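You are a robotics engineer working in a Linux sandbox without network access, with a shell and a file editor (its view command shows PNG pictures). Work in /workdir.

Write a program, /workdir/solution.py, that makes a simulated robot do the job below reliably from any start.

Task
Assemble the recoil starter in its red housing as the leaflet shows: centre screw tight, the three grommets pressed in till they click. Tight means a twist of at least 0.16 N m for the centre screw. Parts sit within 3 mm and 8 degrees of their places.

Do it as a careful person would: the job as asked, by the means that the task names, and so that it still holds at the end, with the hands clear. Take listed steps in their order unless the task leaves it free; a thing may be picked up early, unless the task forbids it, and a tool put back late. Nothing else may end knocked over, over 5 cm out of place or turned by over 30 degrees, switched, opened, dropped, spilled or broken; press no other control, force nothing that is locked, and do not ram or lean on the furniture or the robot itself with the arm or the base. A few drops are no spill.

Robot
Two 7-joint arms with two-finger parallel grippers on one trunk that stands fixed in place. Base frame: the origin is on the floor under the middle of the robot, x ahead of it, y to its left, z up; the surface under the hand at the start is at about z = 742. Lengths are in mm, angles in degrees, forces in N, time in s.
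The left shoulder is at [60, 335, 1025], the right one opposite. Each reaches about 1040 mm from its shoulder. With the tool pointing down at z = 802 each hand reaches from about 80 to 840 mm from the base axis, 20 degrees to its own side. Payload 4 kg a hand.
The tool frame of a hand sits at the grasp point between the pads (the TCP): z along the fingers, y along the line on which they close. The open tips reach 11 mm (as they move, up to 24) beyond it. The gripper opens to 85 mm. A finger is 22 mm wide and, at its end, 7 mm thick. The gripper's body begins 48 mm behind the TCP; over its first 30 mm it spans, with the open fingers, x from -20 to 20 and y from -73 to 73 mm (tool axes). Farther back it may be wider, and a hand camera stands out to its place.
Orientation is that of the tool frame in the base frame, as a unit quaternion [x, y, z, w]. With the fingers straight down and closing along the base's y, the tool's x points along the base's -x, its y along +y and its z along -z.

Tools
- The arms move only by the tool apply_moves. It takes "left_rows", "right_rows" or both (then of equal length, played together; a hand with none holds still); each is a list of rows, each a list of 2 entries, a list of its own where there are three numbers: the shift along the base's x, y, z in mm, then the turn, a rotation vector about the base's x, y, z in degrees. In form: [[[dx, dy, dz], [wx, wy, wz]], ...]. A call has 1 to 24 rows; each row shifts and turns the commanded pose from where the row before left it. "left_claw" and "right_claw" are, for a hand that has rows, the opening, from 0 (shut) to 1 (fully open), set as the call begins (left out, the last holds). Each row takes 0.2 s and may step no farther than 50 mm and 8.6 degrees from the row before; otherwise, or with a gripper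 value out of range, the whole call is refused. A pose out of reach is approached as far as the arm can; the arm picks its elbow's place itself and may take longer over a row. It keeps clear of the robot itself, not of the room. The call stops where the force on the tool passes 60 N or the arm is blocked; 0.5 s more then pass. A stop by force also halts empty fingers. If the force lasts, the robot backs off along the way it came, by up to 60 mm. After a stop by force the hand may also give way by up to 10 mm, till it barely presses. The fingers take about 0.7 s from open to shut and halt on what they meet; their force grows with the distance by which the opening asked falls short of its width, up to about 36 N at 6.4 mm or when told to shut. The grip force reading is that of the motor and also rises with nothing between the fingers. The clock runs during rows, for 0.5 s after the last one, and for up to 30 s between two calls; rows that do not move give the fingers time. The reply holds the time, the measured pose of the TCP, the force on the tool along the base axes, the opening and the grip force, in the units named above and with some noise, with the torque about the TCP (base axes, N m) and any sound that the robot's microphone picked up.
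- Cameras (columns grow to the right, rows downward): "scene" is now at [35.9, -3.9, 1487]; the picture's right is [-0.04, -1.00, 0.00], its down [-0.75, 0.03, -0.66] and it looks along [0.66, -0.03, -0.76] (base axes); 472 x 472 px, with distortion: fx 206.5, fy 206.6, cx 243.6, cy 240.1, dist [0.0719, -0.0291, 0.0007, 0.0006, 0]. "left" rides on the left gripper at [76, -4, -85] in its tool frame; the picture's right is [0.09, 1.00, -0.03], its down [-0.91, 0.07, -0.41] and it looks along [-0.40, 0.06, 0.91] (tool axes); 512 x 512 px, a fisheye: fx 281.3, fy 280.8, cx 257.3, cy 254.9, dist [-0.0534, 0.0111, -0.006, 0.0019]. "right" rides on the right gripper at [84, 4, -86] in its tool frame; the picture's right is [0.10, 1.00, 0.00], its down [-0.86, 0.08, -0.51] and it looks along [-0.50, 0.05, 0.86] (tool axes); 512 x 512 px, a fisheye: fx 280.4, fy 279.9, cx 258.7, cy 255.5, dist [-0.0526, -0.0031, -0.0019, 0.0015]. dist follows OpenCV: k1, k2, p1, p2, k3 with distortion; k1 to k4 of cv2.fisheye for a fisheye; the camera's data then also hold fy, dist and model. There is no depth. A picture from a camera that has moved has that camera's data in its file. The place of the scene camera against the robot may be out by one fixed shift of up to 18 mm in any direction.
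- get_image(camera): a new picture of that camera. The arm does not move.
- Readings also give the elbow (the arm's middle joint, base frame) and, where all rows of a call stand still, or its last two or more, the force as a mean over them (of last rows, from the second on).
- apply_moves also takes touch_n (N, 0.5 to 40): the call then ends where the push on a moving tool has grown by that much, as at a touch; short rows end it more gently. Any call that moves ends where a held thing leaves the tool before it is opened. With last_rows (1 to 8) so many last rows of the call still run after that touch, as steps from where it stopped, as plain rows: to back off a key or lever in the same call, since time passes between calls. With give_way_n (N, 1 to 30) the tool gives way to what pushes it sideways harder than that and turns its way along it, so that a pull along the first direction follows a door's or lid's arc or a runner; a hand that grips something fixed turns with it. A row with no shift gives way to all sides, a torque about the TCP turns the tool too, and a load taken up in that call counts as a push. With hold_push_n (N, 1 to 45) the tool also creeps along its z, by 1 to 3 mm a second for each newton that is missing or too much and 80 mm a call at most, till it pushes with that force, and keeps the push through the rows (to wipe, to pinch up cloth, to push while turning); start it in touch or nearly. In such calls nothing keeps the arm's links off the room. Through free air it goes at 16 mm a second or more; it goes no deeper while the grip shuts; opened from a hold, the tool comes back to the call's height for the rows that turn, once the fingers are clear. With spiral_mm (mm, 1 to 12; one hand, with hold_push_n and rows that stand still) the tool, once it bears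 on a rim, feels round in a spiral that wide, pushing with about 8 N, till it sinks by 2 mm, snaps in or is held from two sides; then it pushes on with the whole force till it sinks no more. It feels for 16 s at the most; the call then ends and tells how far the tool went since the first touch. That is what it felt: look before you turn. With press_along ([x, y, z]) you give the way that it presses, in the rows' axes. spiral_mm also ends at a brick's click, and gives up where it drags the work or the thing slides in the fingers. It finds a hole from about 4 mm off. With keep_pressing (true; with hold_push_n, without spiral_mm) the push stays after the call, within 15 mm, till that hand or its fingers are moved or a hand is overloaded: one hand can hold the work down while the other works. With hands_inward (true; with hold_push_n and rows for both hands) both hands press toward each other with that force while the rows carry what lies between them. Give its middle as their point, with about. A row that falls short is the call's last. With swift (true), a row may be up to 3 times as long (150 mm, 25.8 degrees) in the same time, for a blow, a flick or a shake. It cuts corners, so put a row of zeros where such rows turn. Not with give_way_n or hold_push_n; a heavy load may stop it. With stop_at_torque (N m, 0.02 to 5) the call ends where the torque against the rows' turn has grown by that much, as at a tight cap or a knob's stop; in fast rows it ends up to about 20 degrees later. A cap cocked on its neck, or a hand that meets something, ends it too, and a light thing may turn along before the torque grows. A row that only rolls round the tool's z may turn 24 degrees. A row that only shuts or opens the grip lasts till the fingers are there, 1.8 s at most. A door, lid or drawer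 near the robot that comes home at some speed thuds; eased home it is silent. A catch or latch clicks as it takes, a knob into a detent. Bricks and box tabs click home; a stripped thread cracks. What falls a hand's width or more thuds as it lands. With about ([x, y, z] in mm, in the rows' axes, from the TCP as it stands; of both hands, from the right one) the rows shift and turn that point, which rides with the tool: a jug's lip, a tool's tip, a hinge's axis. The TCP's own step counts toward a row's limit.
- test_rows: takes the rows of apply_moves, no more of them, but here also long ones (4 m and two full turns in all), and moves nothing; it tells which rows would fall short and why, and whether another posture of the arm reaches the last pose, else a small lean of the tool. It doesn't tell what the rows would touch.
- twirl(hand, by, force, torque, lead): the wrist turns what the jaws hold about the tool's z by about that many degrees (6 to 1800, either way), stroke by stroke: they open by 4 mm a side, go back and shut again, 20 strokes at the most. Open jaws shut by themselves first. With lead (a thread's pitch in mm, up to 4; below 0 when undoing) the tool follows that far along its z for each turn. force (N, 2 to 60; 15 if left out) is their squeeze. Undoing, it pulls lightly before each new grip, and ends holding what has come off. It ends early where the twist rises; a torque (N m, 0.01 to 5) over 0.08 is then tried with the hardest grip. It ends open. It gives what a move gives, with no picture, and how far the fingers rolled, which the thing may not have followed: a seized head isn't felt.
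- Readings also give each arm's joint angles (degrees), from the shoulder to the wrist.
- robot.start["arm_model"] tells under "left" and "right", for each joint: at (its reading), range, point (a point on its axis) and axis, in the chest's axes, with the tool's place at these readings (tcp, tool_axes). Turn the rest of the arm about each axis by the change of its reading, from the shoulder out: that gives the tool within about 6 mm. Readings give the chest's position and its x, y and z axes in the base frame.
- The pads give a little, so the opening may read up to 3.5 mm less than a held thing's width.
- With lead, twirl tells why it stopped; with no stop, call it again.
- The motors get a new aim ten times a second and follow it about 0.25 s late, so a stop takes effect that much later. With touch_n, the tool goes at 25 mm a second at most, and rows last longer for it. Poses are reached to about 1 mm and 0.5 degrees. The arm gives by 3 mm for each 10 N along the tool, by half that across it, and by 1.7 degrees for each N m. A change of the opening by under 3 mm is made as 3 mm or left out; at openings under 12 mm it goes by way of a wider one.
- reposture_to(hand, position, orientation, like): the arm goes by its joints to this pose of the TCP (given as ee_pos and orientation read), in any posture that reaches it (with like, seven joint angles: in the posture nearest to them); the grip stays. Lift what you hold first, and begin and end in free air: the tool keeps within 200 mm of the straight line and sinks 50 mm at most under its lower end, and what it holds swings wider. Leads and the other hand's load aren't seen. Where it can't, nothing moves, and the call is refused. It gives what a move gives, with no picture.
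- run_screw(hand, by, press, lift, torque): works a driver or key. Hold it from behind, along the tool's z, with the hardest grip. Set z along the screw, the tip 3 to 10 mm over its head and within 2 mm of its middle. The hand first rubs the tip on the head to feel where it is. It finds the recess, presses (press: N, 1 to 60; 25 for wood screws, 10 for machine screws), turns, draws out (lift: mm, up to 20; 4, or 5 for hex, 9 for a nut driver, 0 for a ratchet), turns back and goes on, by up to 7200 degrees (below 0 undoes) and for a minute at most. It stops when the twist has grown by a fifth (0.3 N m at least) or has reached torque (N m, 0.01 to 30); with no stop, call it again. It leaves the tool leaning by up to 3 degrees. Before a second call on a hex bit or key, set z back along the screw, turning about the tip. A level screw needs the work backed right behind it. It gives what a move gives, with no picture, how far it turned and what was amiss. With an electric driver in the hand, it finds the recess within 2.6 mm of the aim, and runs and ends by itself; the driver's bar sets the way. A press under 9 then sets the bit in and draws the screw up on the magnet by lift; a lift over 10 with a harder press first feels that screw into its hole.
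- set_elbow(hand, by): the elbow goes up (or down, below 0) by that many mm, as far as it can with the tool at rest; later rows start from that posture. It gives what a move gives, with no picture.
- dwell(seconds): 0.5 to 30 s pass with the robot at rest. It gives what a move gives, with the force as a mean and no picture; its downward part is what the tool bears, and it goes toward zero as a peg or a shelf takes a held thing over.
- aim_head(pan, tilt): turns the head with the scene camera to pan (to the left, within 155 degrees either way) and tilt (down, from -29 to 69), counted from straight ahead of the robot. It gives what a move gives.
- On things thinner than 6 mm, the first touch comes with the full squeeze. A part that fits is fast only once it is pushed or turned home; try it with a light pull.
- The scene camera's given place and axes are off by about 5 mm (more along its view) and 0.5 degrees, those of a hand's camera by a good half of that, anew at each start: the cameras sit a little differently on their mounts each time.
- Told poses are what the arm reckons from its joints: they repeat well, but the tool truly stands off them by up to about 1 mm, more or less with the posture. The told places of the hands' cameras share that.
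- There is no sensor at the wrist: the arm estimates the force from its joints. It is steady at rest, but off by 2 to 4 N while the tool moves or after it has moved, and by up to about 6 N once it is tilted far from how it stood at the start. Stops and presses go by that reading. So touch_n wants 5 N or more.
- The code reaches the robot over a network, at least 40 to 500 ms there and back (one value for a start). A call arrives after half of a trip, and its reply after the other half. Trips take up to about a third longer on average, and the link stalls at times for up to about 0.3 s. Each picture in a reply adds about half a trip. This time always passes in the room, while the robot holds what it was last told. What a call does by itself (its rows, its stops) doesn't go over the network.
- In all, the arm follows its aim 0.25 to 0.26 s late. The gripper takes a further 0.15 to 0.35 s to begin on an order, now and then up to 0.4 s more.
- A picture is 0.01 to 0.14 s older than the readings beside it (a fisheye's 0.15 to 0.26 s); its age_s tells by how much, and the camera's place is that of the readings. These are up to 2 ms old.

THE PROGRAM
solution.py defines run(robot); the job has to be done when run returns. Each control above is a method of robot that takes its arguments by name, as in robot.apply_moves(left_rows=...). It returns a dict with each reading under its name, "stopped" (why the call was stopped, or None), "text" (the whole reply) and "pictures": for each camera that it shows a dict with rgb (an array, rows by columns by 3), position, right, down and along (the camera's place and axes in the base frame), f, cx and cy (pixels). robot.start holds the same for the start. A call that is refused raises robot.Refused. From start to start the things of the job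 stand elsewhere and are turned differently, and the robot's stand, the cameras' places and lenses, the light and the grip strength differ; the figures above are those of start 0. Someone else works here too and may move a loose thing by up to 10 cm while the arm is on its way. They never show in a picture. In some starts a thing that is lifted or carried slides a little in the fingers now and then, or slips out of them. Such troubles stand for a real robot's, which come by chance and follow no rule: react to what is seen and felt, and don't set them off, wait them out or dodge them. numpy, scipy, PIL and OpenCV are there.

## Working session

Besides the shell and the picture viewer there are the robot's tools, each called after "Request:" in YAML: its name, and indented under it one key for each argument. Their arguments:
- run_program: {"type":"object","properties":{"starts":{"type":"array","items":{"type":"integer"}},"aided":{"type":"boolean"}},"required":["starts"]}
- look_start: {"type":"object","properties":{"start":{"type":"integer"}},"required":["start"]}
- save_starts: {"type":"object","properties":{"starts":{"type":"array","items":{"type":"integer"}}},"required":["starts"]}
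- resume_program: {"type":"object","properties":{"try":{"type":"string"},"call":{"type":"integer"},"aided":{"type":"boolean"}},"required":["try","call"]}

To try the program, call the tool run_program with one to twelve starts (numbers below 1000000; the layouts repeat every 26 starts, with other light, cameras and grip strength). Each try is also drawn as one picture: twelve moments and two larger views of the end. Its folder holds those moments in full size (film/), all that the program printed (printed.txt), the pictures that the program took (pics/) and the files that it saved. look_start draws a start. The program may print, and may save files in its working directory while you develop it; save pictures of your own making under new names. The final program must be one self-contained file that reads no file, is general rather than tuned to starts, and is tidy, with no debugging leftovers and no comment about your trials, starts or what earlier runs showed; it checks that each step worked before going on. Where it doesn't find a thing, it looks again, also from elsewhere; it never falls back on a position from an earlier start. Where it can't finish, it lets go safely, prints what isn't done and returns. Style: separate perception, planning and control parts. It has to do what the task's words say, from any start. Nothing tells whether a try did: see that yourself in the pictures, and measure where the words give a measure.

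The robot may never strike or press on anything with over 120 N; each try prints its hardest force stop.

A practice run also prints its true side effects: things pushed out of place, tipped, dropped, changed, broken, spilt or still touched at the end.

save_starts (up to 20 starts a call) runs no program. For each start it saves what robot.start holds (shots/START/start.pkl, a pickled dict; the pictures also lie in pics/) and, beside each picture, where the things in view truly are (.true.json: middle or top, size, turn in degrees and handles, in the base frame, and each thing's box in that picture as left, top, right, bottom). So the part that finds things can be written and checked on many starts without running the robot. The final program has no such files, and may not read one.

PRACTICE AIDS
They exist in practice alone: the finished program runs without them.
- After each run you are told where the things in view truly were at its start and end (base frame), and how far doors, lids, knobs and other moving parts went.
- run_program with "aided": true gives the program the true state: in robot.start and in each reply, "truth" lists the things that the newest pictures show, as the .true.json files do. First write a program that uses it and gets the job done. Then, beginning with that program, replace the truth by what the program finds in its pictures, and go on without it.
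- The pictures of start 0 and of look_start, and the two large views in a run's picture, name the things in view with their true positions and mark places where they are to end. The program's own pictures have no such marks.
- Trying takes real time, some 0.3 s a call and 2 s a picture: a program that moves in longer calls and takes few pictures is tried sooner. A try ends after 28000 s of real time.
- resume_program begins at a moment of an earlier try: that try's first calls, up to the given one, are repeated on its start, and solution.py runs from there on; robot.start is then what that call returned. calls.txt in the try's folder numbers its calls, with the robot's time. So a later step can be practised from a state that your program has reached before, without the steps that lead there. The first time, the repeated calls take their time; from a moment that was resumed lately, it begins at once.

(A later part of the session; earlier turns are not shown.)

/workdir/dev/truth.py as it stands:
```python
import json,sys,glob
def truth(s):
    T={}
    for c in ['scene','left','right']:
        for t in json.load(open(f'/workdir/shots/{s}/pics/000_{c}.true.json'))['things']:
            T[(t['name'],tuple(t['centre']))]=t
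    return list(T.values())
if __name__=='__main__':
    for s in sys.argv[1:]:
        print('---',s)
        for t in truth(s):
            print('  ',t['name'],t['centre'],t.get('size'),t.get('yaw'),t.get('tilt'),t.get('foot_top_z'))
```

```bash
cd /workdir; ls runs/003_start0 runs/003_start0/*/; head -c 1500 runs/003_start0/printed.txt; cat runs/003_start0/calls.txt | cut -c1-200 | head -20; cat > dev/mont.py <<'E'
import sys,pickle,cv2,numpy as np
def load(f):
    d=pickle.load(open(f,'rb'))
    return list(d['pictures'].values())[0]
if __name__=='__main__':
    out=sys.argv[1]; cols=int(sys.argv[2]); sc=float(sys.argv[3])
    ims=[]
    for f in sys.argv[4:]:
        im=load(f)['rgb'][::-1,::-1,::-1] if f.endswith('pkl') else cv2.imread(f)[::-1,::-1]
        im=cv2.resize(np.ascontiguousarray(im),None,fx=sc,fy=sc,interpolation=cv2.INTER_CUBIC)
        cv2.putText(im,f.split('/')[-1],(5,15),0,.5,(0,255,255),1)
        ims.append(im)
    while len(ims)%cols: ims.append(ims[0]*0)
    cv2.imwrite(out,np.vstack([np.hstack(ims[i:i+cols]) for i in range(0,len(ims),cols)]))
E
python3 dev/mont.py pics/a.png 3 1 runs/003_start0/leaf[0-6].pkl
```

```text
runs/003_start0:
calls.txt
cassette.pkl
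film
film.png
grommet.pkl
housing.pkl
leaf0.pkl
leaf1.pkl
leaf2.pkl
leaf3.pkl
leaf4.pkl
leaf5.pkl
leaf6.pkl
pics
plate.pkl
printed.txt
pulley.pkl
screw.pkl
shim.pkl
solution.py

runs/003_start0/film/:
00_0s.png
01_5s.png
02_11s.png
03_16s.png
04_21s.png
05_26s.png
06_26s.png
07_32s.png
08_39s.png
09_46s.png
10_51s.png
11_56s.png

runs/003_start0/pics/:
000_left.json
000_left.png
000_right.json
000_right.png
000_scene.json
000_scene.png
003_left.json
003_left.png
006_left.json
006_left.png
008_left.json
008_left.png
011_left.json
011_left.png
013_left.json
013_left.png
016_left.json
016_left.png
019_left.json
019_left.png
024_left.json
024_left.png
028_left.json
028_left.png
031_left.json
031_left.png
035_left.json
035_left.png
040_right.json
040_right.png
043_right.json
043_right.png
047_right.json
047_right.png
['Refused', 'start']
dict_keys(['stopped', 'text', 'time', 'left_ee_pos', 'left_orientation', 'left_contact_force', 'left_wrist_torque', 'left_width', 'left_grip_force', 'left_joint angles', 'left_elbow', 'right_ee_pos', 'right_orientation', 'right_contact_force', 'right_wrist_torque', 'right_width', 'right_grip_force', 'right_joint angles', 'right_elbow', 'chest position', 'chest axes', 'head pan, tilt', 'truth', 'pictures', 'arm_model'])
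[{'name': 'red starter housing', 'centre': [659.0, 16.0, 765.0], 'size': [125.0, 127.0, 47.0], 'yaw': -87.0, 'tilt': 0, 'foot_top_z': [742.0, 789.0]}, {'name': 'spring cassette', 'centre': [525.0, 104.0, 748.0], 'size': [59.0, 65.0, 11.0], 'yaw': -54.0, 'tilt': 0, 'foot_top_z': [742.0, 753.0]}, {'name': 'starter shim', 'centre': [629.0, -131.0, 758.0], 'size': [31.0, 31.0, 2.0], 'yaw': -102.0, 'tilt': 21, 'foot_top_z': [751.0, 765.0]}, {'name': 'white rope pulley', 'centre': [697.0, 169.0, 755.0], 'size': [98.0, 98.0, 26.0], 'yaw': -102.0, 'tilt': 0, 'foot_top_z': [742.0, 769.0]}, {'name': 'black pawl', 'centre': [710.0, -136.0, 756.0], 'size': [11.0, 24.0, 8.0], 'yaw': -3.0, 'tilt': 0, 'foot_top_z': [752.0, 760.0]}, {'name': 'black pawl', 'centre': [673.0, -134.0, 756.0], 'size': [11.0, 24.0, 8.0], 'yaw': 10.0, 'tilt': 0, 'foot_top_z': [752.0, 760.0]}, {'name': 'friction spring', 'centre': [615.0, -186.0, 756.0], 'size': [22.0, 22.0, 8.0], 'yaw': -74.0, 'tilt': 0, 'foot_top_z': [752.0, 760.0]}, {'name': 'gold friction plate', 'centre': [521 1.7 s apply_moves
2 4.9 s apply_moves
3 5.3 s get_image
4 7.9 s apply_moves
5 8.4 s get_image
6 10.1 s apply_moves
7 10.5 s get_image
8 12.3 s apply_moves
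9 12.7 s get_image
10 15.2 s apply_moves
11 15.6 s get_image
12 18.1 s apply_moves
13 18.5 s get_image
14 21.0 s apply_moves
15 21.4 s get_image
16 24.5 s apply_moves
17 26.3 s apply_moves
18 27.4 s apply_moves
19 27.9 s get_image
20 31.0 s apply_moves
```

View /workdir/pics/a.png

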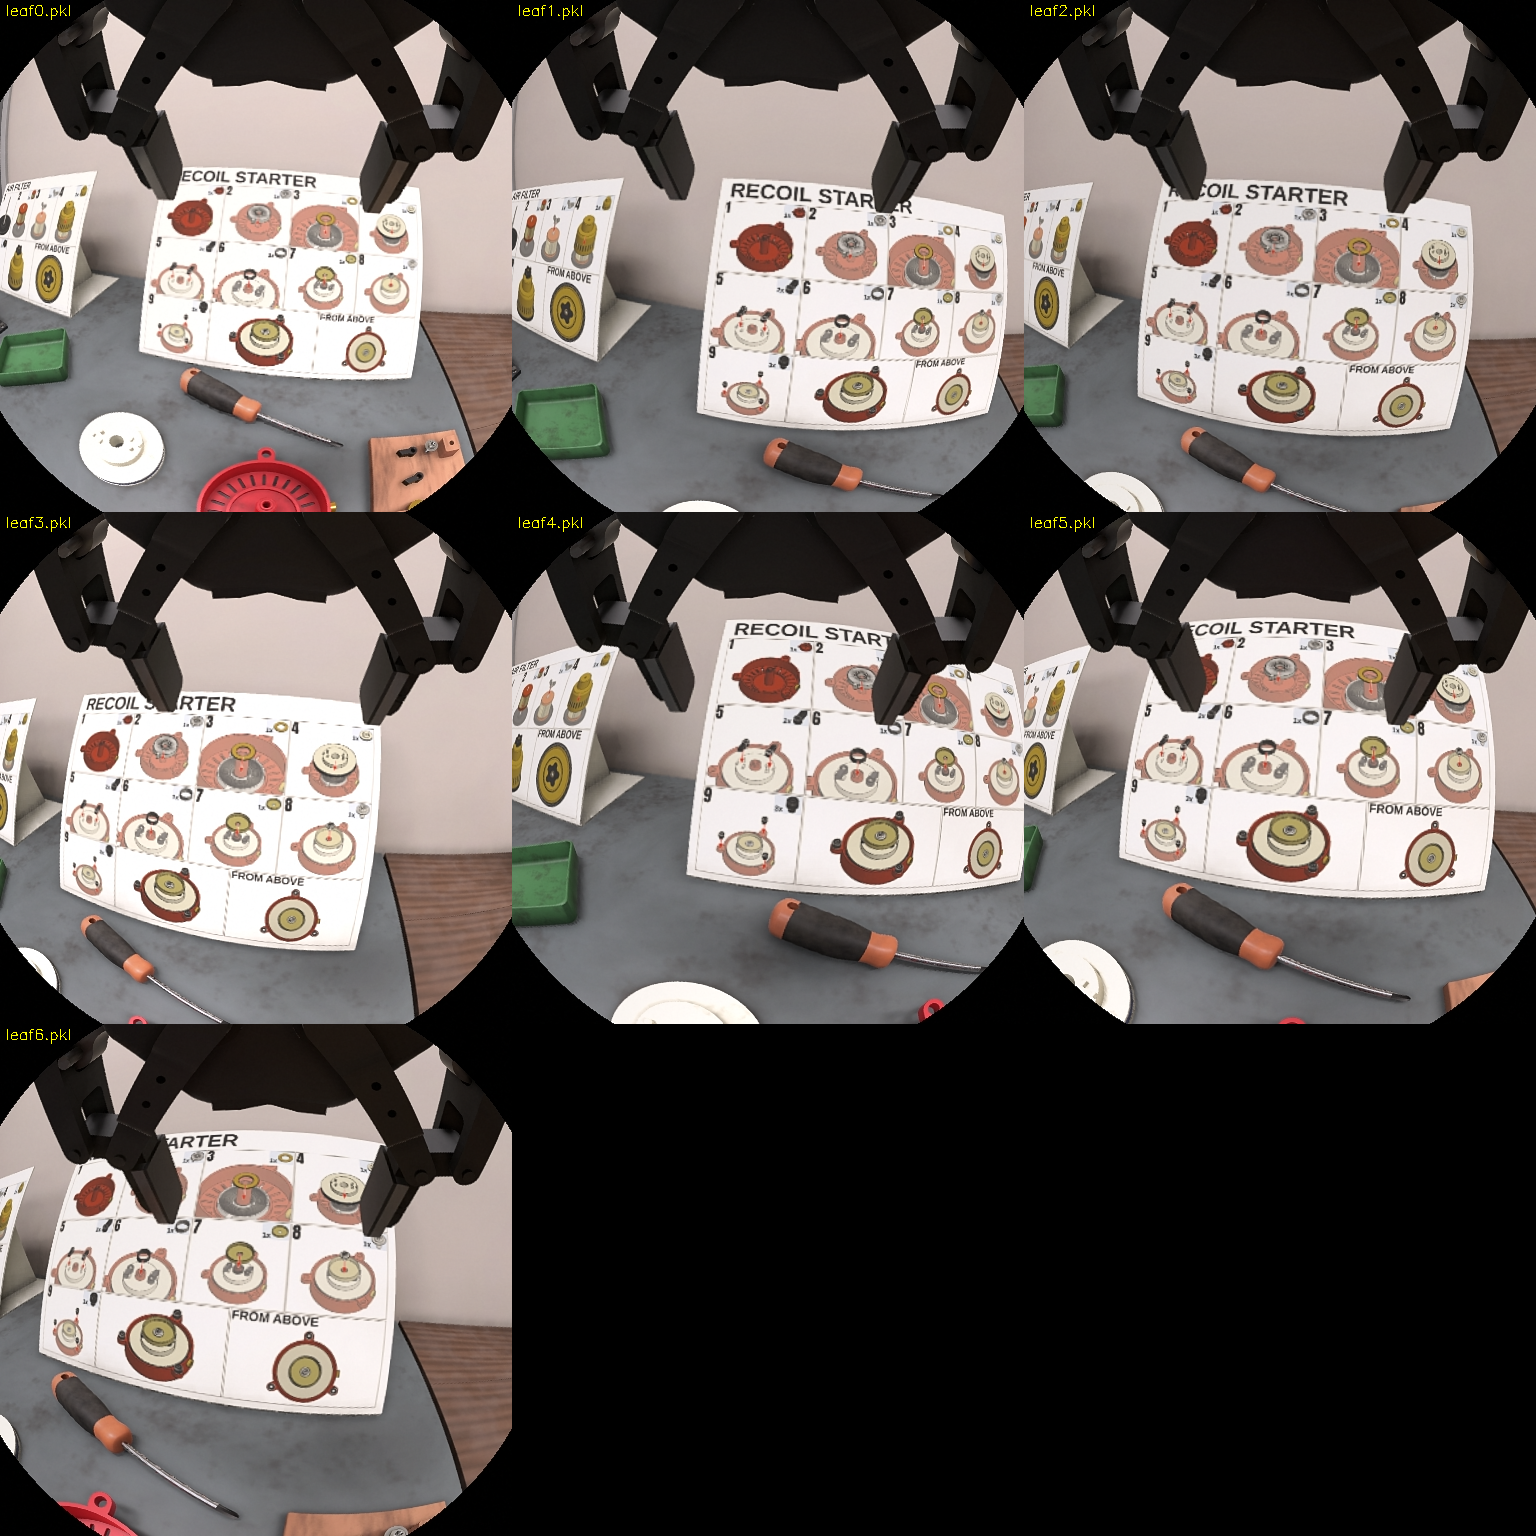

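View /workdir/runs/003_start0/film.png

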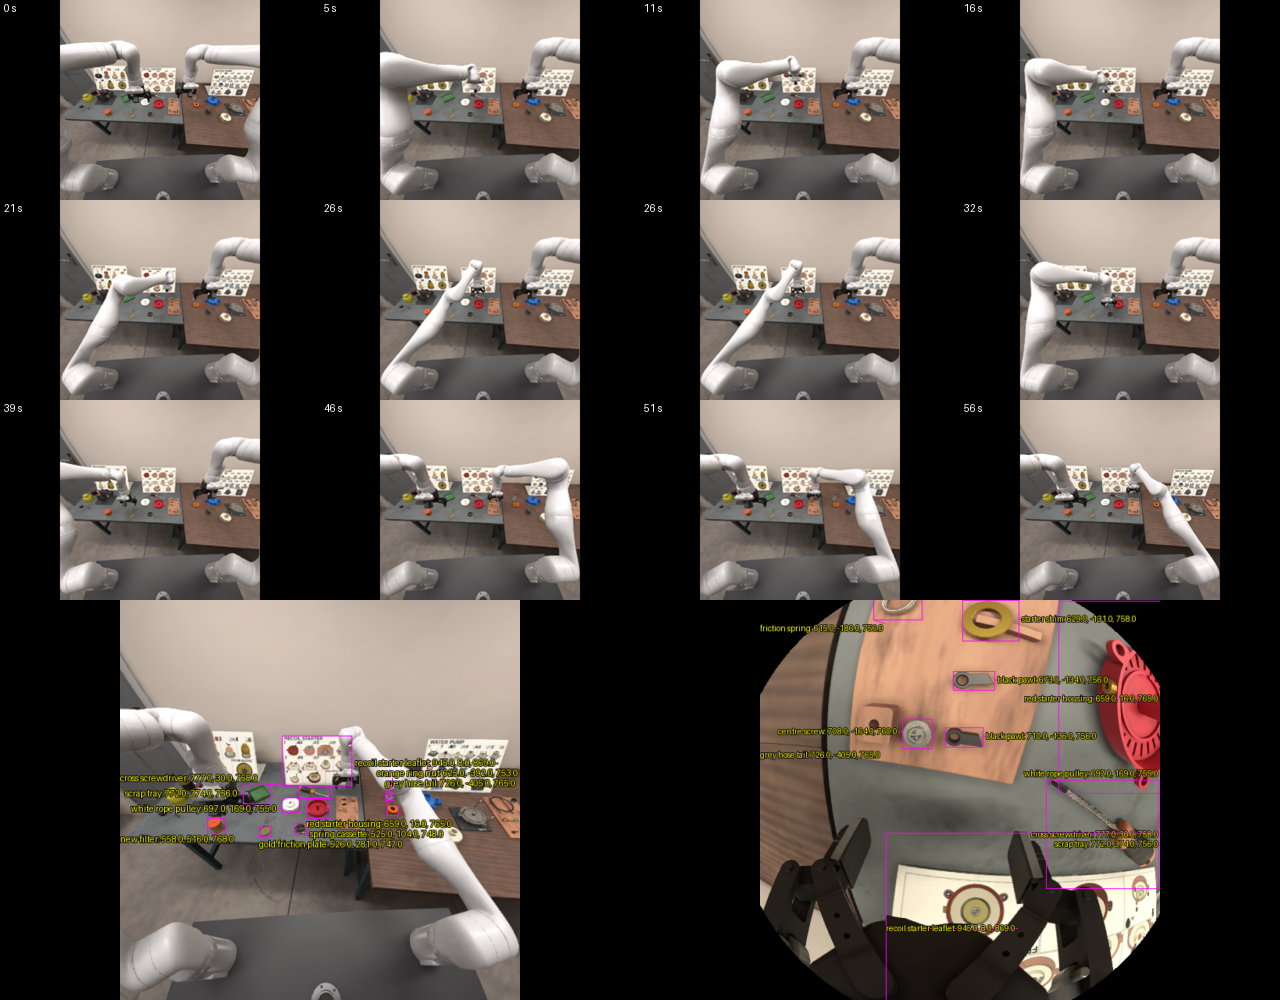

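```bash
cd /workdir && R=runs/003_start0; python3 dev/mont.py pics/a.png 2 1.5 $R/housing.pkl $R/cassette.pkl $R/pulley.pkl $R/plate.pkl;  python3 dev/mont.py pics/b.png 2 1.5 $R/grommet.pkl $R/shim.pkl $R/screw.pkl $R/leaf5.pkl
```

```text
(no output)
```

View /workdir/pics/a.png

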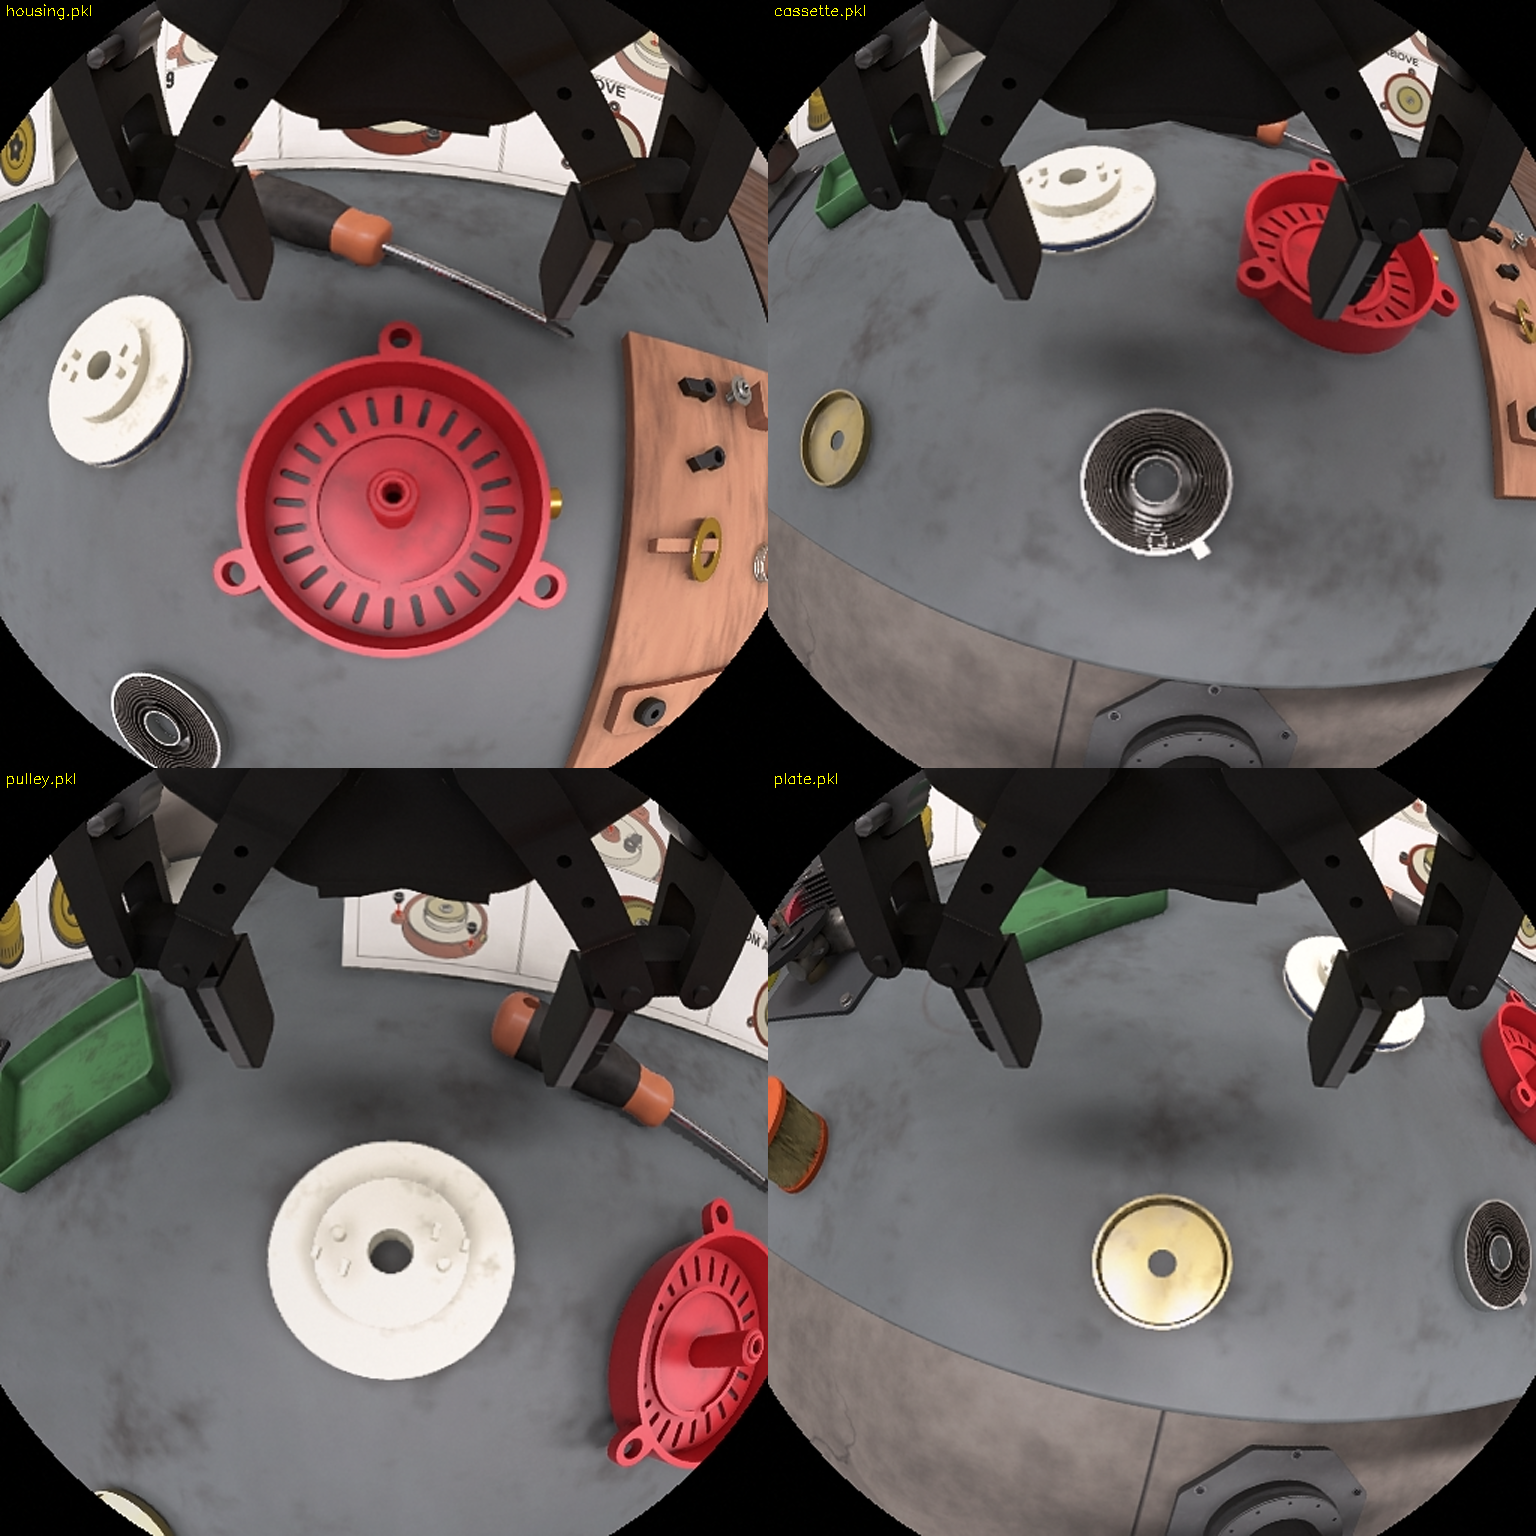

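View /workdir/pics/b.png

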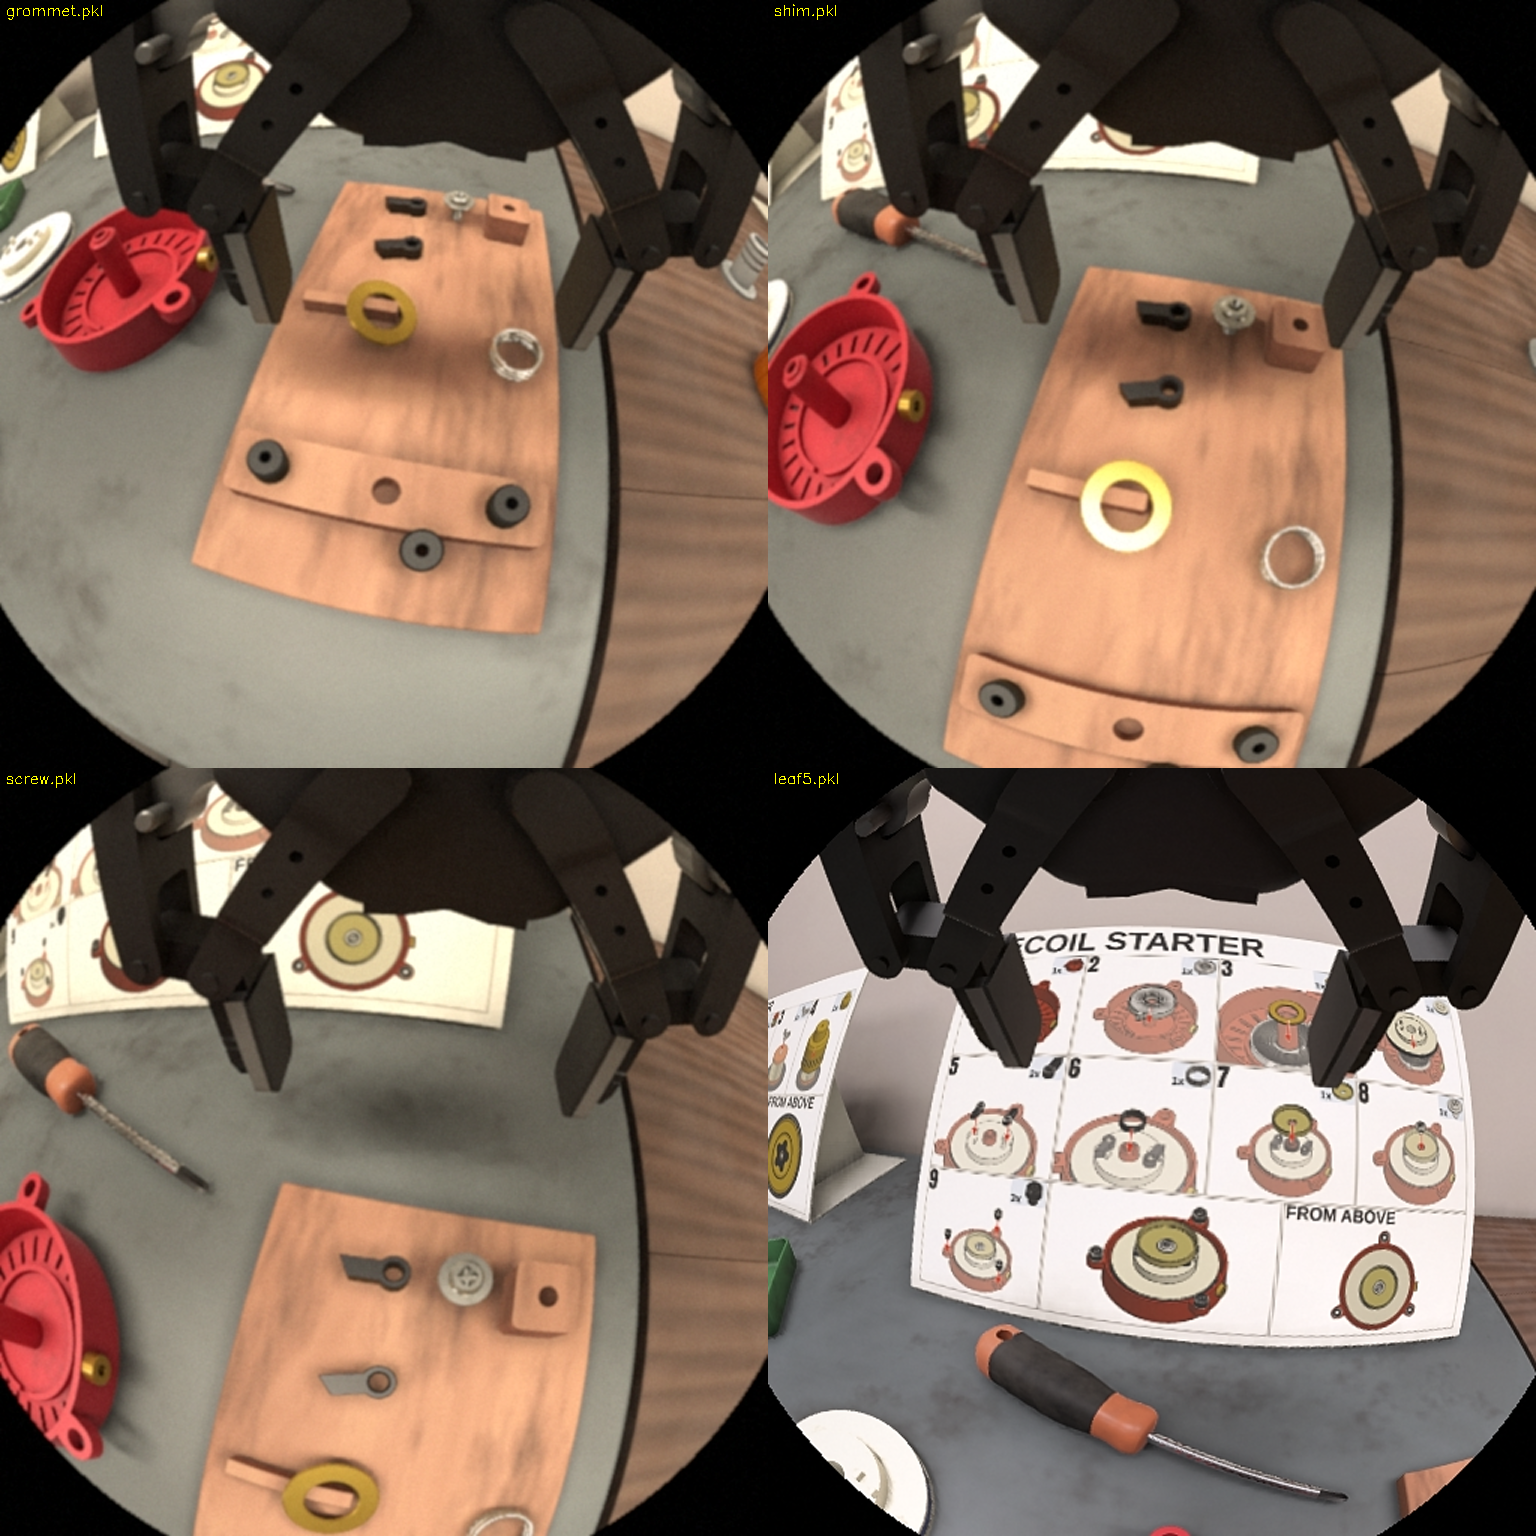

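Request:
save_starts:
  starts: [26,27,28,29,30,31,32,33,34,35,36,37,38,52,53,54,55,56,78,104]

```text
shots/26: start.pkl, pics/000_scene.true.json, pics/000_right.true.json, pics/000_left.true.json
shots/27: start.pkl, pics/000_scene.true.json, pics/000_right.true.json, pics/000_left.true.json
shots/28: start.pkl, pics/000_scene.true.json, pics/000_right.true.json, pics/000_left.true.json
shots/29: start.pkl, pics/000_scene.true.json, pics/000_right.true.json, pics/000_left.true.json
shots/30: start.pkl, pics/000_scene.true.json, pics/000_right.true.json, pics/000_left.true.json
shots/31: start.pkl, pics/000_scene.true.json, pics/000_right.true.json, pics/000_left.true.json
shots/32: start.pkl, pics/000_scene.true.json, pics/000_right.true.json, pics/000_left.true.json
shots/33: start.pkl, pics/000_scene.true.json, pics/000_right.true.json, pics/000_left.true.json
shots/34: start.pkl, pics/000_scene.true.json, pics/000_right.true.json, pics/000_left.true.json
shots/35: start.pkl, pics/000_scene.true.json, pics/000_right.true.json, pics/000_left.true.json
shots/36: start.pkl, pics/000_scene.true.json, pics/000_right.true.json, pics/000_left.true.json
shots/37: start.pkl, pics/000_scene.true.json, pics/000_right.true.json, pics/000_left.true.json
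shots/38: start.pkl, pics/000_scene.true.json, pics/000_right.true.json, pics/000_left.true.json
shots/52: start.pkl, pics/000_scene.true.json, pics/000_right.true.json, pics/000_left.true.json
shots/53: start.pkl, pics/000_scene.true.json, pics/000_right.true.json, pics/000_left.true.json
shots/54: start.pkl, pics/000_scene.true.json, pics/000_right.true.json, pics/000_left.true.json
shots/55: start.pkl, pics/000_scene.true.json, pics/000_right.true.json, pics/000_left.true.json
shots/56: start.pkl, pics/000_scene.true.json, pics/000_right.true.json, pics/000_left.true.json
shots/78: start.pkl, pics/000_scene.true.json, pics/000_right.true.json, pics/000_left.true.json
shots/104: start.pkl, pics/000_scene.true.json, pics/000_right.true.json, pics/000_left.true.json
```

```bash
cd /workdir && cat > dev/t2.py <<'E'
import sys,os,pickle,numpy as np
from truth import truth
from scipy.spatial.transform import Rotation as Rot
S=sorted(map(int,os.listdir('/workdir/shots')),key=lambda s:(s%26,s))
for s in S:
    T=truth(s); o=f'{s:3d} '
    for t in T:
        n=t['name'].split()[-1]
        if n in('housing','cassette','shim','pulley','pawl','spring','plate','screw','grommet'):
            c=t['centre']
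            o+=f"{n[:2]}({c[0]:.0f},{c[1]:.0f}"
            if n in('housing','cassette','pulley','pawl'): o+=f",y{t['yaw']:.0f}"
            if n=='housing': o+=f",s{t['size'][0]:.0f},z{t['foot_top_z'][0]:.0f}"; z0=t['foot_top_z'][0]
            if n in('screw','grommet','shim','spring'): o+=f",h{t['foot_top_z'][1]-z0:.0f}"
            if t['tilt']: o+=f",T{t['tilt']}"
            o+=') '
    print(o)
E
cd dev && python3 t2.py
```

```text
  0 ho(659,16,y-87,s125,z742) ca(525,104,y-54) sh(629,-131,h23,T21) pu(697,169,y-102) pa(710,-136,y-3) pa(673,-134,y10) sp(615,-186,h18) pl(526,281) sc(708,-164,h27) gr(558,-101,h28) gr(535,-151,h28,T7) gr(550,-177,h28) 
 26 ho(659,16,y-87,s125,z742) ca(525,104,y-54) sh(629,-131,h23,T21) pu(697,169,y-102) pa(710,-136,y-3) pa(673,-134,y10) sp(615,-186,h18) pl(526,281) sc(708,-164,h27) gr(558,-101,h28) gr(535,-151,h28,T7) gr(550,-177,h28) 
 52 ho(659,16,y-87,s125,z742) ca(525,104,y-54) sh(629,-131,h23,T21) pu(697,169,y-102) pa(710,-136,y-3) pa(673,-134,y10) sp(615,-186,h18) pl(526,281) sc(708,-164,h27) gr(558,-101,h28) gr(535,-151,h28,T7) gr(550,-177,h28) 
 78 ho(659,16,y-87,s125,z742) ca(525,104,y-54) sh(629,-131,h23,T21) pu(697,169,y-102) pa(710,-136,y-3) pa(673,-134,y10) sp(615,-186,h18) pl(526,281) sc(708,-164,h27) gr(558,-101,h28) gr(535,-151,h28,T7) gr(550,-177,h28) 
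104 ho(659,16,y-87,s125,z742) ca(525,104,y-54) sh(629,-131,h23,T21) pu(697,169,y-102) pa(710,-136,y-3) pa(673,-134,y10) sp(615,-186,h18) pl(526,281) sc(708,-164,h27) gr(558,-101,h28) gr(535,-151,h28,T7) gr(550,-177,h28) 
  1 ho(540,53,y-114,s119,z739) ca(534,364,y-40) sh(590,-65,h24,T26) pu(619,250,y-99) pa(681,-50,y9) pa(638,-84,y-15) sp(609,-111,h18) pl(489,195) sc(676,-101,h26) gr(523,-65,h26) gr(509,-123,h26) gr(542,-141,h27,T3) 
 27 ho(540,53,y-114,s119,z739) ca(534,364,y-40) sh(590,-65,h24,T26) pu(619,250,y-99) pa(681,-50,y9) pa(638,-84,y-15) sp(609,-111,h18) pl(489,195) sc(676,-101,h26) gr(523,-65,h26) gr(509,-123,h26) gr(542,-141,h27,T3) 
 53 ho(540,53,y-114,s119,z739) ca(534,364,y-40) sh(590,-65,h24,T26) pu(619,250,y-99) pa(681,-50,y9) pa(638,-84,y-15) sp(609,-111,h18) pl(489,195) sc(676,-101,h26) gr(523,-65,h26) gr(509,-123,h26) gr(542,-141,h27,T3) 
  2 ho(578,-19,y-71,s119,z738) ca(466,165,y-63) sh(598,-140,h19) pu(645,183,y-89) pa(663,-120,y7) pa(634,-118,y-4) sp(578,-185,h17) pl(474,255) sc(640,-213,h25) gr(526,-118,h26) gr(503,-138,h25) gr(494,-198,h25) 
 28 ho(578,-19,y-71,s119,z738) ca(466,165,y-63) sh(598,-140,h19) pu(645,183,y-89) pa(663,-120,y7) pa(634,-118,y-4) sp(578,-185,h17) pl(474,255) sc(640,-213,h25) gr(526,-118,h26) gr(503,-138,h25) gr(494,-198,h25) 
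 54 ho(578,-19,y-71,s119,z738) ca(466,165,y-63) sh(598,-140,h19) pu(645,183,y-89) pa(663,-120,y7) pa(634,-118,y-4) sp(578,-185,h17) pl(474,255) sc(640,-213,h25) gr(526,-118,h26) gr(503,-138,h25) gr(494,-198,h25) 
  3 ho(676,37,y-96,s115,z749) ca(599,157,y-105) sh(687,-84,h24,T29) pu(763,136,y-92) pa(752,-87,y-11) pa(726,-91,y-1) sp(682,-130,h16) pl(767,328) sc(766,-123,h24) gr(608,-58,h25,T7) gr(620,-100,h25) gr(616,-135,h25) 
 29 ho(676,37,y-96,s115,z749) ca(599,157,y-105) sh(687,-84,h24,T29) pu(763,136,y-92) pa(752,-87,y-11) pa(726,-91,y-1) sp(682,-130,h16) pl(767,328) sc(766,-123,h24) gr(608,-58,h25,T7) gr(620,-100,h25) gr(616,-135,h25) 
 55 ho(676,37,y-96,s115,z749) ca(599,157,y-105) sh(687,-84,h24,T29) pu(763,136,y-92) pa(752,-87,y-11) pa(726,-91,y-1) sp(682,-130,h16) pl(767,328) sc(766,-123,h24) gr(608,-58,h25,T7) gr(620,-100,h25) gr(616,-135,h25) 
  4 ho(586,28,y-100,s126,z742) ca(462,313,y-28) sh(617,-71,h21) pu(653,227,y-86) pa(640,-104,y-17) pa(677,-105,y18) sp(607,-133,h19) pl(499,168) sc(701,-125,h32,T5) gr(513,-62,h27) gr(519,-106,h27) gr(529,-165,h28,T4) 
 30 ho(586,28,y-100,s126,z742) ca(462,313,y-28) sh(617,-71,h21) pu(653,227,y-86) pa(641,-104,y-17) pa(677,-105,y18) sp(607,-133,h19) pl(499,168) sc(701,-125,h32,T5) gr(513,-62,h27) gr(519,-106,h27) gr(529,-165,h28,T4) 
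 56 ho(586,28,y-100,s126,z742) ca(462,313,y-28) sh(617,-71,h21) pu(653,227,y-86) pa(641,-104,y-17) pa(677,-105,y18) sp(607,-133,h19) pl(499,168) sc(701,-125,h32,T5) gr(513,-62,h27) gr(519,-106,h27) gr(529,-165,h28,T4) 
  5 ho(581,69,y-119,s123,z742) ca(497,217,y-33) sh(600,-54,h23,T20) pu(624,287,y-90) pa(681,-24,y0) pa(647,-56,y8) sp(585,-104,h18) pl(463,332) sc(687,-71,h27) gr(509,-35,h28,T4) gr(527,-71,h28) gr(517,-126,h28,T1) 
 31 ho(581,69,y-119,s123,z742) ca(497,217,y-33) sh(600,-54,h23,T20) pu(624,287,y-90) pa(681,-24,y0) pa(647,-56,y8) sp(585,-104,h18) pl(463,332) sc(687,-71,h27) gr(509,-35,h28,T4) gr(527,-71,h28) gr(517,-126,h28,T1) 
  6 ho(601,63,y-76,s117,z734) ca(470,108,y-90) sh(583,-92,h21,T18) pu(607,255,y-100) pa(628,-112,y-1) pa(624,-64,y15) sp(589,-131,h17) pl(482,262) sc(667,-143,h29) gr(507,-62,h25) gr(524,-109,h26) gr(499,-143,h25) 
 32 ho(601,63,y-77,s117,z734) ca(470,108,y-90) sh(582,-92,h21,T18) pu(607,254,y-100) pa(628,-113,y-1) pa(624,-64,y15) sp(589,-131,h17) pl(482,261) sc(667,-143,h29) gr(507,-62,h25) gr(524,-109,h26) gr(499,-143,h25) 
  7 ho(628,76,y-89,s117,z732) ca(504,194,y-52) sh(625,-54,h18) pu(669,280,y-124) pa(696,-50,y7) pa(658,-93,y11) sp(594,-112,h17) pl(473,306) sc(698,-120,h28) gr(553,-55,h25) gr(534,-89,h24) gr(540,-128,h25,T7) 
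 33 ho(628,76,y-89,s117,z732) ca(504,194,y-52) sh(625,-54,h18) pu(669,280,y-124) pa(696,-50,y7) pa(658,-93,y11) sp(594,-112,h17) pl(473,306) sc(698,-120,h28) gr(553,-55,h25) gr(534,-89,h24) gr(540,-128,h25,T7) 
  8 ho(562,25,y-91,s119,z731) ca(480,181,y-66) sh(580,-123,h19,T16) pu(641,181,y-92) pa(685,-107,y-2) pa(629,-127,y9) sp(612,-187,h17) pl(488,260) sc(646,-179,h25) gr(524,-106,h26) gr(504,-135,h25) gr(501,-182,h25) 
 34 ho(562,25,y-91,s119,z731) ca(480,181,y-66) sh(580,-123,h19,T16) pu(641,181,y-92) pa(685,-107,y-2) pa(629,-127,y9) sp(612,-187,h17) pl(488,260) sc(646,-179,h25) gr(524,-106,h26) gr(504,-135,h25) gr(501,-182,h25) 
  9 ho(613,41,y-89,s116,z748) ca(493,175,y-37) sh(624,-88,h23,T21) pu(665,212,y-116) pa(696,-63,y3) pa(636,-123,y142) sp(652,-53,h17) pl(569,344) sc(700,-129,h28) gr(535,-56,h24) gr(538,-87,h24) gr(544,-146,h26,T4) 
 35 ho(613,41,y-89,s116,z748) ca(493,175,y-37) sh(624,-88,h23,T21) pu(665,212,y-116) pa(696,-63,y3) pa(636,-123,y142) sp(652,-53,h17) pl(569,344) sc(700,-129,h28) gr(535,-56,h24) gr(538,-87,h24) gr(544,-146,h26,T4) 
 10 ho(590,68,y-99,s118,z736) ca(515,190,y-51) sh(589,-69,h20,T16) pu(655,229,y-95) pa(661,-66,y-8) pa(627,-59,y-8) sp(593,-116,h18) pl(590,342) sc(673,-114,h25) gr(549,-52,h25) gr(515,-106,h25) gr(536,-141,h26) 
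 36 ho(590,68,y-99,s118,z736) ca(515,190,y-51) sh(589,-69,h20,T16) pu(655,229,y-95) pa(661,-66,y-8) pa(627,-59,y-8) sp(593,-116,h18) pl(590,342) sc(673,-114,h25) gr(549,-52,h25) gr(515,-106,h25) gr(536,-141,h26) 
 11 ho(607,2,y-87,s125,z743) ca(539,158,y-65) sh(619,-122,h24,T24) pu(709,184,y-126) pa(674,-90,y16) pa(649,-94,y-3) sp(668,-151,h18) pl(582,299) sc(683,-157,h26) gr(526,-103,h26) gr(565,-132,h27) gr(534,-189,h27) 
 37 ho(607,2,y-87,s125,z743) ca(539,158,y-65) sh(619,-122,h24,T24) pu(709,184,y-126) pa(674,-90,y16) pa(649,-94,y-3) sp(668,-151,h18) pl(582,299) sc(683,-157,h26) gr(526,-103,h26) gr(565,-132,h27) gr(534,-189,h27) 
 12 ho(536,-6,y-90,s116,z738) ca(517,152,y-75) sh(576,-135,h22,T23) pu(635,108,y-79) pa(570,-189,y-21) pa(664,-154,y-25) sp(606,-185,h17) pl(531,273) sc(639,-218,h24) gr(490,-124,h24) gr(511,-154,h25) gr(509,-190,h25) 
 38 ho(536,-6,y-90,s116,z738) ca(517,152,y-75) sh(576,-135,h22,T23) pu(635,108,y-79) pa(570,-189,y-21) pa(664,-154,y-25) sp(606,-185,h17) pl(531,273) sc(639,-218,h24) gr(490,-124,h24) gr(511,-154,h25) gr(509,-190,h25) 
```

```bash
cd /workdir && python3 -c "
import pickle,cv2,numpy as np,os
from scipy.spatial.transform import Rotation as Rot
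S=sorted(map(int,os.listdir('shots')),key=lambda s:(s%26,s))
for s in S:
    d=pickle.load(open(f'shots/{s}/start.pkl','rb'))
    o=f'{s:3d} '
    for c in ['left','right']:
        p=d['pictures'][c]
        g=cv2.cvtColor(p['rgb'],cv2.COLOR_RGB2GRAY).astype(np.float32)[100:400,60:450]
        a=np.abs(cv2.Sobel(g,-1,1,0)); b=np.abs(cv2.Sobel(cv2.GaussianBlur(g,(0,0),1.5),-1,1,0))
        R=Rot.from_quat(d[c+'_orientation'])
        t=R.inv().apply(p['position']-d[c+'_ee_pos']); al=R.inv().apply(p['along']); ri=R.inv().apply(p['right'])
        o+=f'{c[0]} sh{np.percentile(a,99.5)/np.percentile(b,99.5):.2f} m{g.mean():.0f} f{p[\"f\"]:.0f} {p[\"rgb\"].shape[0]} t{np.round(t)} a{np.round(al,2)} r{ri[0]:.2f}| '
    print(o,d['pictures']['scene']['f'])
"
```

```text
  0 l sh2.16 m120 f281 512 t[ 77.  -4. -85.] a[-0.4   0.06  0.91] r0.09| r sh1.56 m124 f280 512 t[ 85.   6. -86.] a[-0.51  0.05  0.86] r0.10|  206.5
 26 l sh1.94 m160 f300 512 t[ 75.   1. -82.] a[-0.46 -0.01  0.89] r0.08| r sh1.52 m125 f280 512 t[ 77.   4. -85.] a[-0.49  0.07  0.87] r0.10|  187.3
 52 l sh2.05 m141 f290 512 t[ 75.  -0. -80.] a[-0.46 -0.01  0.89] r0.07| r sh1.93 m120 f280 512 t[ 82.  -4. -82.] a[-0.36  0.05  0.93] r0.00|  173.8
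 78 l sh1.86 m134 f276 512 t[ 79.   2. -80.] a[-0.48  0.01  0.88] r-0.00| r sh1.62 m106 f299 512 t[ 79.  -4. -81.] a[-0.37  0.    0.93] r-0.04|  178.7
104 l sh1.78 m128 f301 512 t[ 75.   4. -82.] a[-0.42 -0.04  0.91] r-0.06| r sh1.66 m129 f286 512 t[ 84.   1. -84.] a[-0.39 -0.02  0.92] r0.01|  214.1
  1 l sh1.91 m153 f293 512 t[ 83.  -5. -84.] a[-0.36  0.05  0.93] r0.02| r sh1.74 m114 f268 512 t[ 82.   4. -86.] a[-0.44 -0.07  0.89] r-0.12|  188.5
 27 l sh1.87 m156 f296 512 t[ 84.  -3. -82.] a[-0.41  0.03  0.91] r-0.07| r sh1.91 m117 f285 512 t[ 74.  -1. -82.] a[-0.45  0.01  0.89] r0.07|  227.0
 53 l sh2.17 m121 f270 512 t[ 82.  -4. -81.] a[-0.41 -0.07  0.91] r-0.09| r sh1.53 m134 f282 512 t[ 77.   3. -84.] a[-0.47 -0.04  0.88] r-0.06|  179.3
  2 l sh1.53 m144 f278 512 t[ 83.  -4. -84.] a[-0.41 -0.05  0.91] r-0.04| r sh1.85 m132 f298 512 t[ 79.   3. -81.] a[-0.48 -0.06  0.88] r-0.03|  193.7
 28 l sh1.96 m109 f267 512 t[ 83.   5. -87.] a[-0.36  0.05  0.93] r0.02| r sh1.89 m123 f280 512 t[ 81.   7. -86.] a[-0.47  0.06  0.88] r0.09|  250.6
 54 l sh2.03 m172 f294 512 t[ 75.  -3. -82.] a[-0.4   0.07  0.91] r0.04| r sh1.71 m129 f290 512 t[ 79.   2. -82.] a[-0.4  -0.06  0.92] r-0.04|  221.1
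  3 l sh1.75 m120 f295 512 t[ 80.   3. -82.] a[-0.4   0.02  0.92] r0.02| r sh1.68 m151 f280 512 t[ 83.  -4. -84.] a[-0.46 -0.07  0.89] r-0.02|  211.4
 29 l sh1.76 m116 f293 512 t[ 78.   1. -81.] a[-0.36 -0.04  0.93] r-0.04| r sh1.82 m116 f284 512 t[ 78.   4. -84.] a[-0.5  -0.05  0.86] r0.02|  239.7
 55 l sh1.98 m119 f277 512 t[ 77.  -2. -80.] a[-0.36 -0.03  0.93] r0.07| r sh1.71 m104 f288 512 t[ 75.   4. -83.] a[-0.49  0.01  0.87] r0.02|  211.1
  4 l sh1.78 m136 f298 512 t[ 83.  -6. -84.] a[-0.38 -0.06  0.92] r-0.02| r sh1.83 m134 f286 512 t[ 78.  -3. -86.] a[-0.46  0.03  0.89] r-0.02|  192.5
 30 l sh2.12 m127 f271 512 t[ 77.   4. -85.] a[-0.39  0.02  0.92] r-0.00| r sh1.74 m129 f270 512 t[ 79.   1. -80.] a[-0.5  -0.04  0.86] r0.03|  180.7
 56 l sh1.72 m145 f272 512 t[ 83.   1. -82.] a[-0.37 -0.02  0.93] r-0.04| r sh1.79 m115 f285 512 t[ 80.  -3. -87.] a[-0.36 -0.04  0.93] r-0.00|  166.5
  5 l sh2.03 m119 f282 512 t[ 75.  -1. -83.] a[-0.48 -0.01  0.87] r-0.07| r sh1.81 m100 f284 512 t[ 78.   7. -80.] a[-0.37  0.05  0.93] r0.03|  244.0
 31 l sh1.76 m143 f293 512 t[ 82.   5. -86.] a[-0.5  -0.05  0.87] r-0.01| r sh1.84 m138 f284 512 t[ 75.   4. -82.] a[-0.45  0.02  0.89] r-0.06|  199.4
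  6 l sh1.89 m145 f291 512 t[ 78.  -4. -83.] a[-0.49  0.05  0.87] r-0.01| r sh1.82 m138 f294 512 t[ 78.   2. -85.] a[-0.48  0.03  0.88] r-0.03|  235.1
 32 l sh1.82 m145 f287 512 t[ 84.   2. -83.] a[-0.4   0.03  0.91] r-0.01| r sh1.71 m162 f298 512 t[ 79.   3. -85.] a[-0.44  0.01  0.9 ] r-0.04|  226.4
  7 l sh1.74 m166 f291 512 t[ 78.  -6. -82.] a[-0.46  0.01  0.89] r-0.08| r sh1.91 m161 f295 512 t[ 78.   7. -87.] a[-0.41 -0.03  0.91] r-0.01|  197.7
 33 l sh1.77 m137 f281 512 t[ 82.   1. -86.] a[-0.42  0.04  0.91] r0.06| r sh1.85 m116 f284 512 t[ 76.  -2. -80.] a[-0.39  0.06  0.92] r0.07|  234.0
  8 l sh1.55 m143 f285 512 t[ 79.  -1. -84.] a[-0.41  0.05  0.91] r-0.01| r sh1.65 m125 f275 512 t[ 82.   7. -82.] a[-0.49 -0.04  0.87] r-0.07|  240.9
 34 l sh2.06 m172 f288 512 t[ 79.  -5. -83.] a[-0.41 -0.06  0.91] r0.06| r sh1.69 m161 f280 512 t[ 80.   1. -85.] a[-0.37  0.02  0.93] r0.09|  194.4
  9 l sh1.70 m119 f285 512 t[ 77.  -4. -83.] a[-0.38 -0.03  0.92] r-0.07| r sh1.66 m107 f292 512 t[ 78.   6. -80.] a[-0.44 -0.    0.9 ] r0.08|  194.7
 35 l sh1.96 m135 f281 512 t[ 85.  -5. -83.] a[-0.45  0.02  0.89] r0.10| r sh1.64 m120 f278 512 t[ 80.  -3. -85.] a[-0.42  0.01  0.91] r0.08|  202.4
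 10 l sh1.69 m133 f281 512 t[ 75.  -5. -81.] a[-0.38 -0.01  0.92] r-0.08| r sh1.45 m119 f270 512 t[ 81.   2. -85.] a[-0.47 -0.01  0.88] r-0.09|  231.3
 36 l sh1.67 m138 f269 512 t[ 81.  -6. -83.] a[-0.44  0.04  0.89] r-0.07| r sh1.56 m145 f298 512 t[ 77.  -0. -80.] a[-0.44 -0.04  0.89] r-0.09|  175.3
 11 l sh1.52 m118 f266 512 t[ 84.   2. -84.] a[-0.48 -0.02  0.88] r0.04| r sh1.87 m116 f292 512 t[ 76.   4. -84.] a[-0.38  0.05  0.92] r0.09|  195.4
 37 l sh1.70 m127 f285 512 t[ 80.   0. -84.] a[-0.49 -0.03  0.87] r-0.05| r sh1.71 m120 f295 512 t[ 82.   5. -85.] a[-0.42 -0.02  0.91] r-0.10|  200.9
 12 l sh1.50 m153 f290 512 t[ 81.   1. -85.] a[-0.35  0.06  0.93] r-0.06| r sh1.88 m141 f288 512 t[ 83.  -3. -82.] a[-0.41  0.02  0.91] r-0.02|  239.7
 38 l sh1.80 m146 f291 512 t[ 77.   4. -86.] a[-0.37 -0.03  0.93] r0.02| r sh1.42 m115 f281 512 t[ 83.   5. -84.] a[-0.44  0.02  0.9 ] r0.10|  186.4
```

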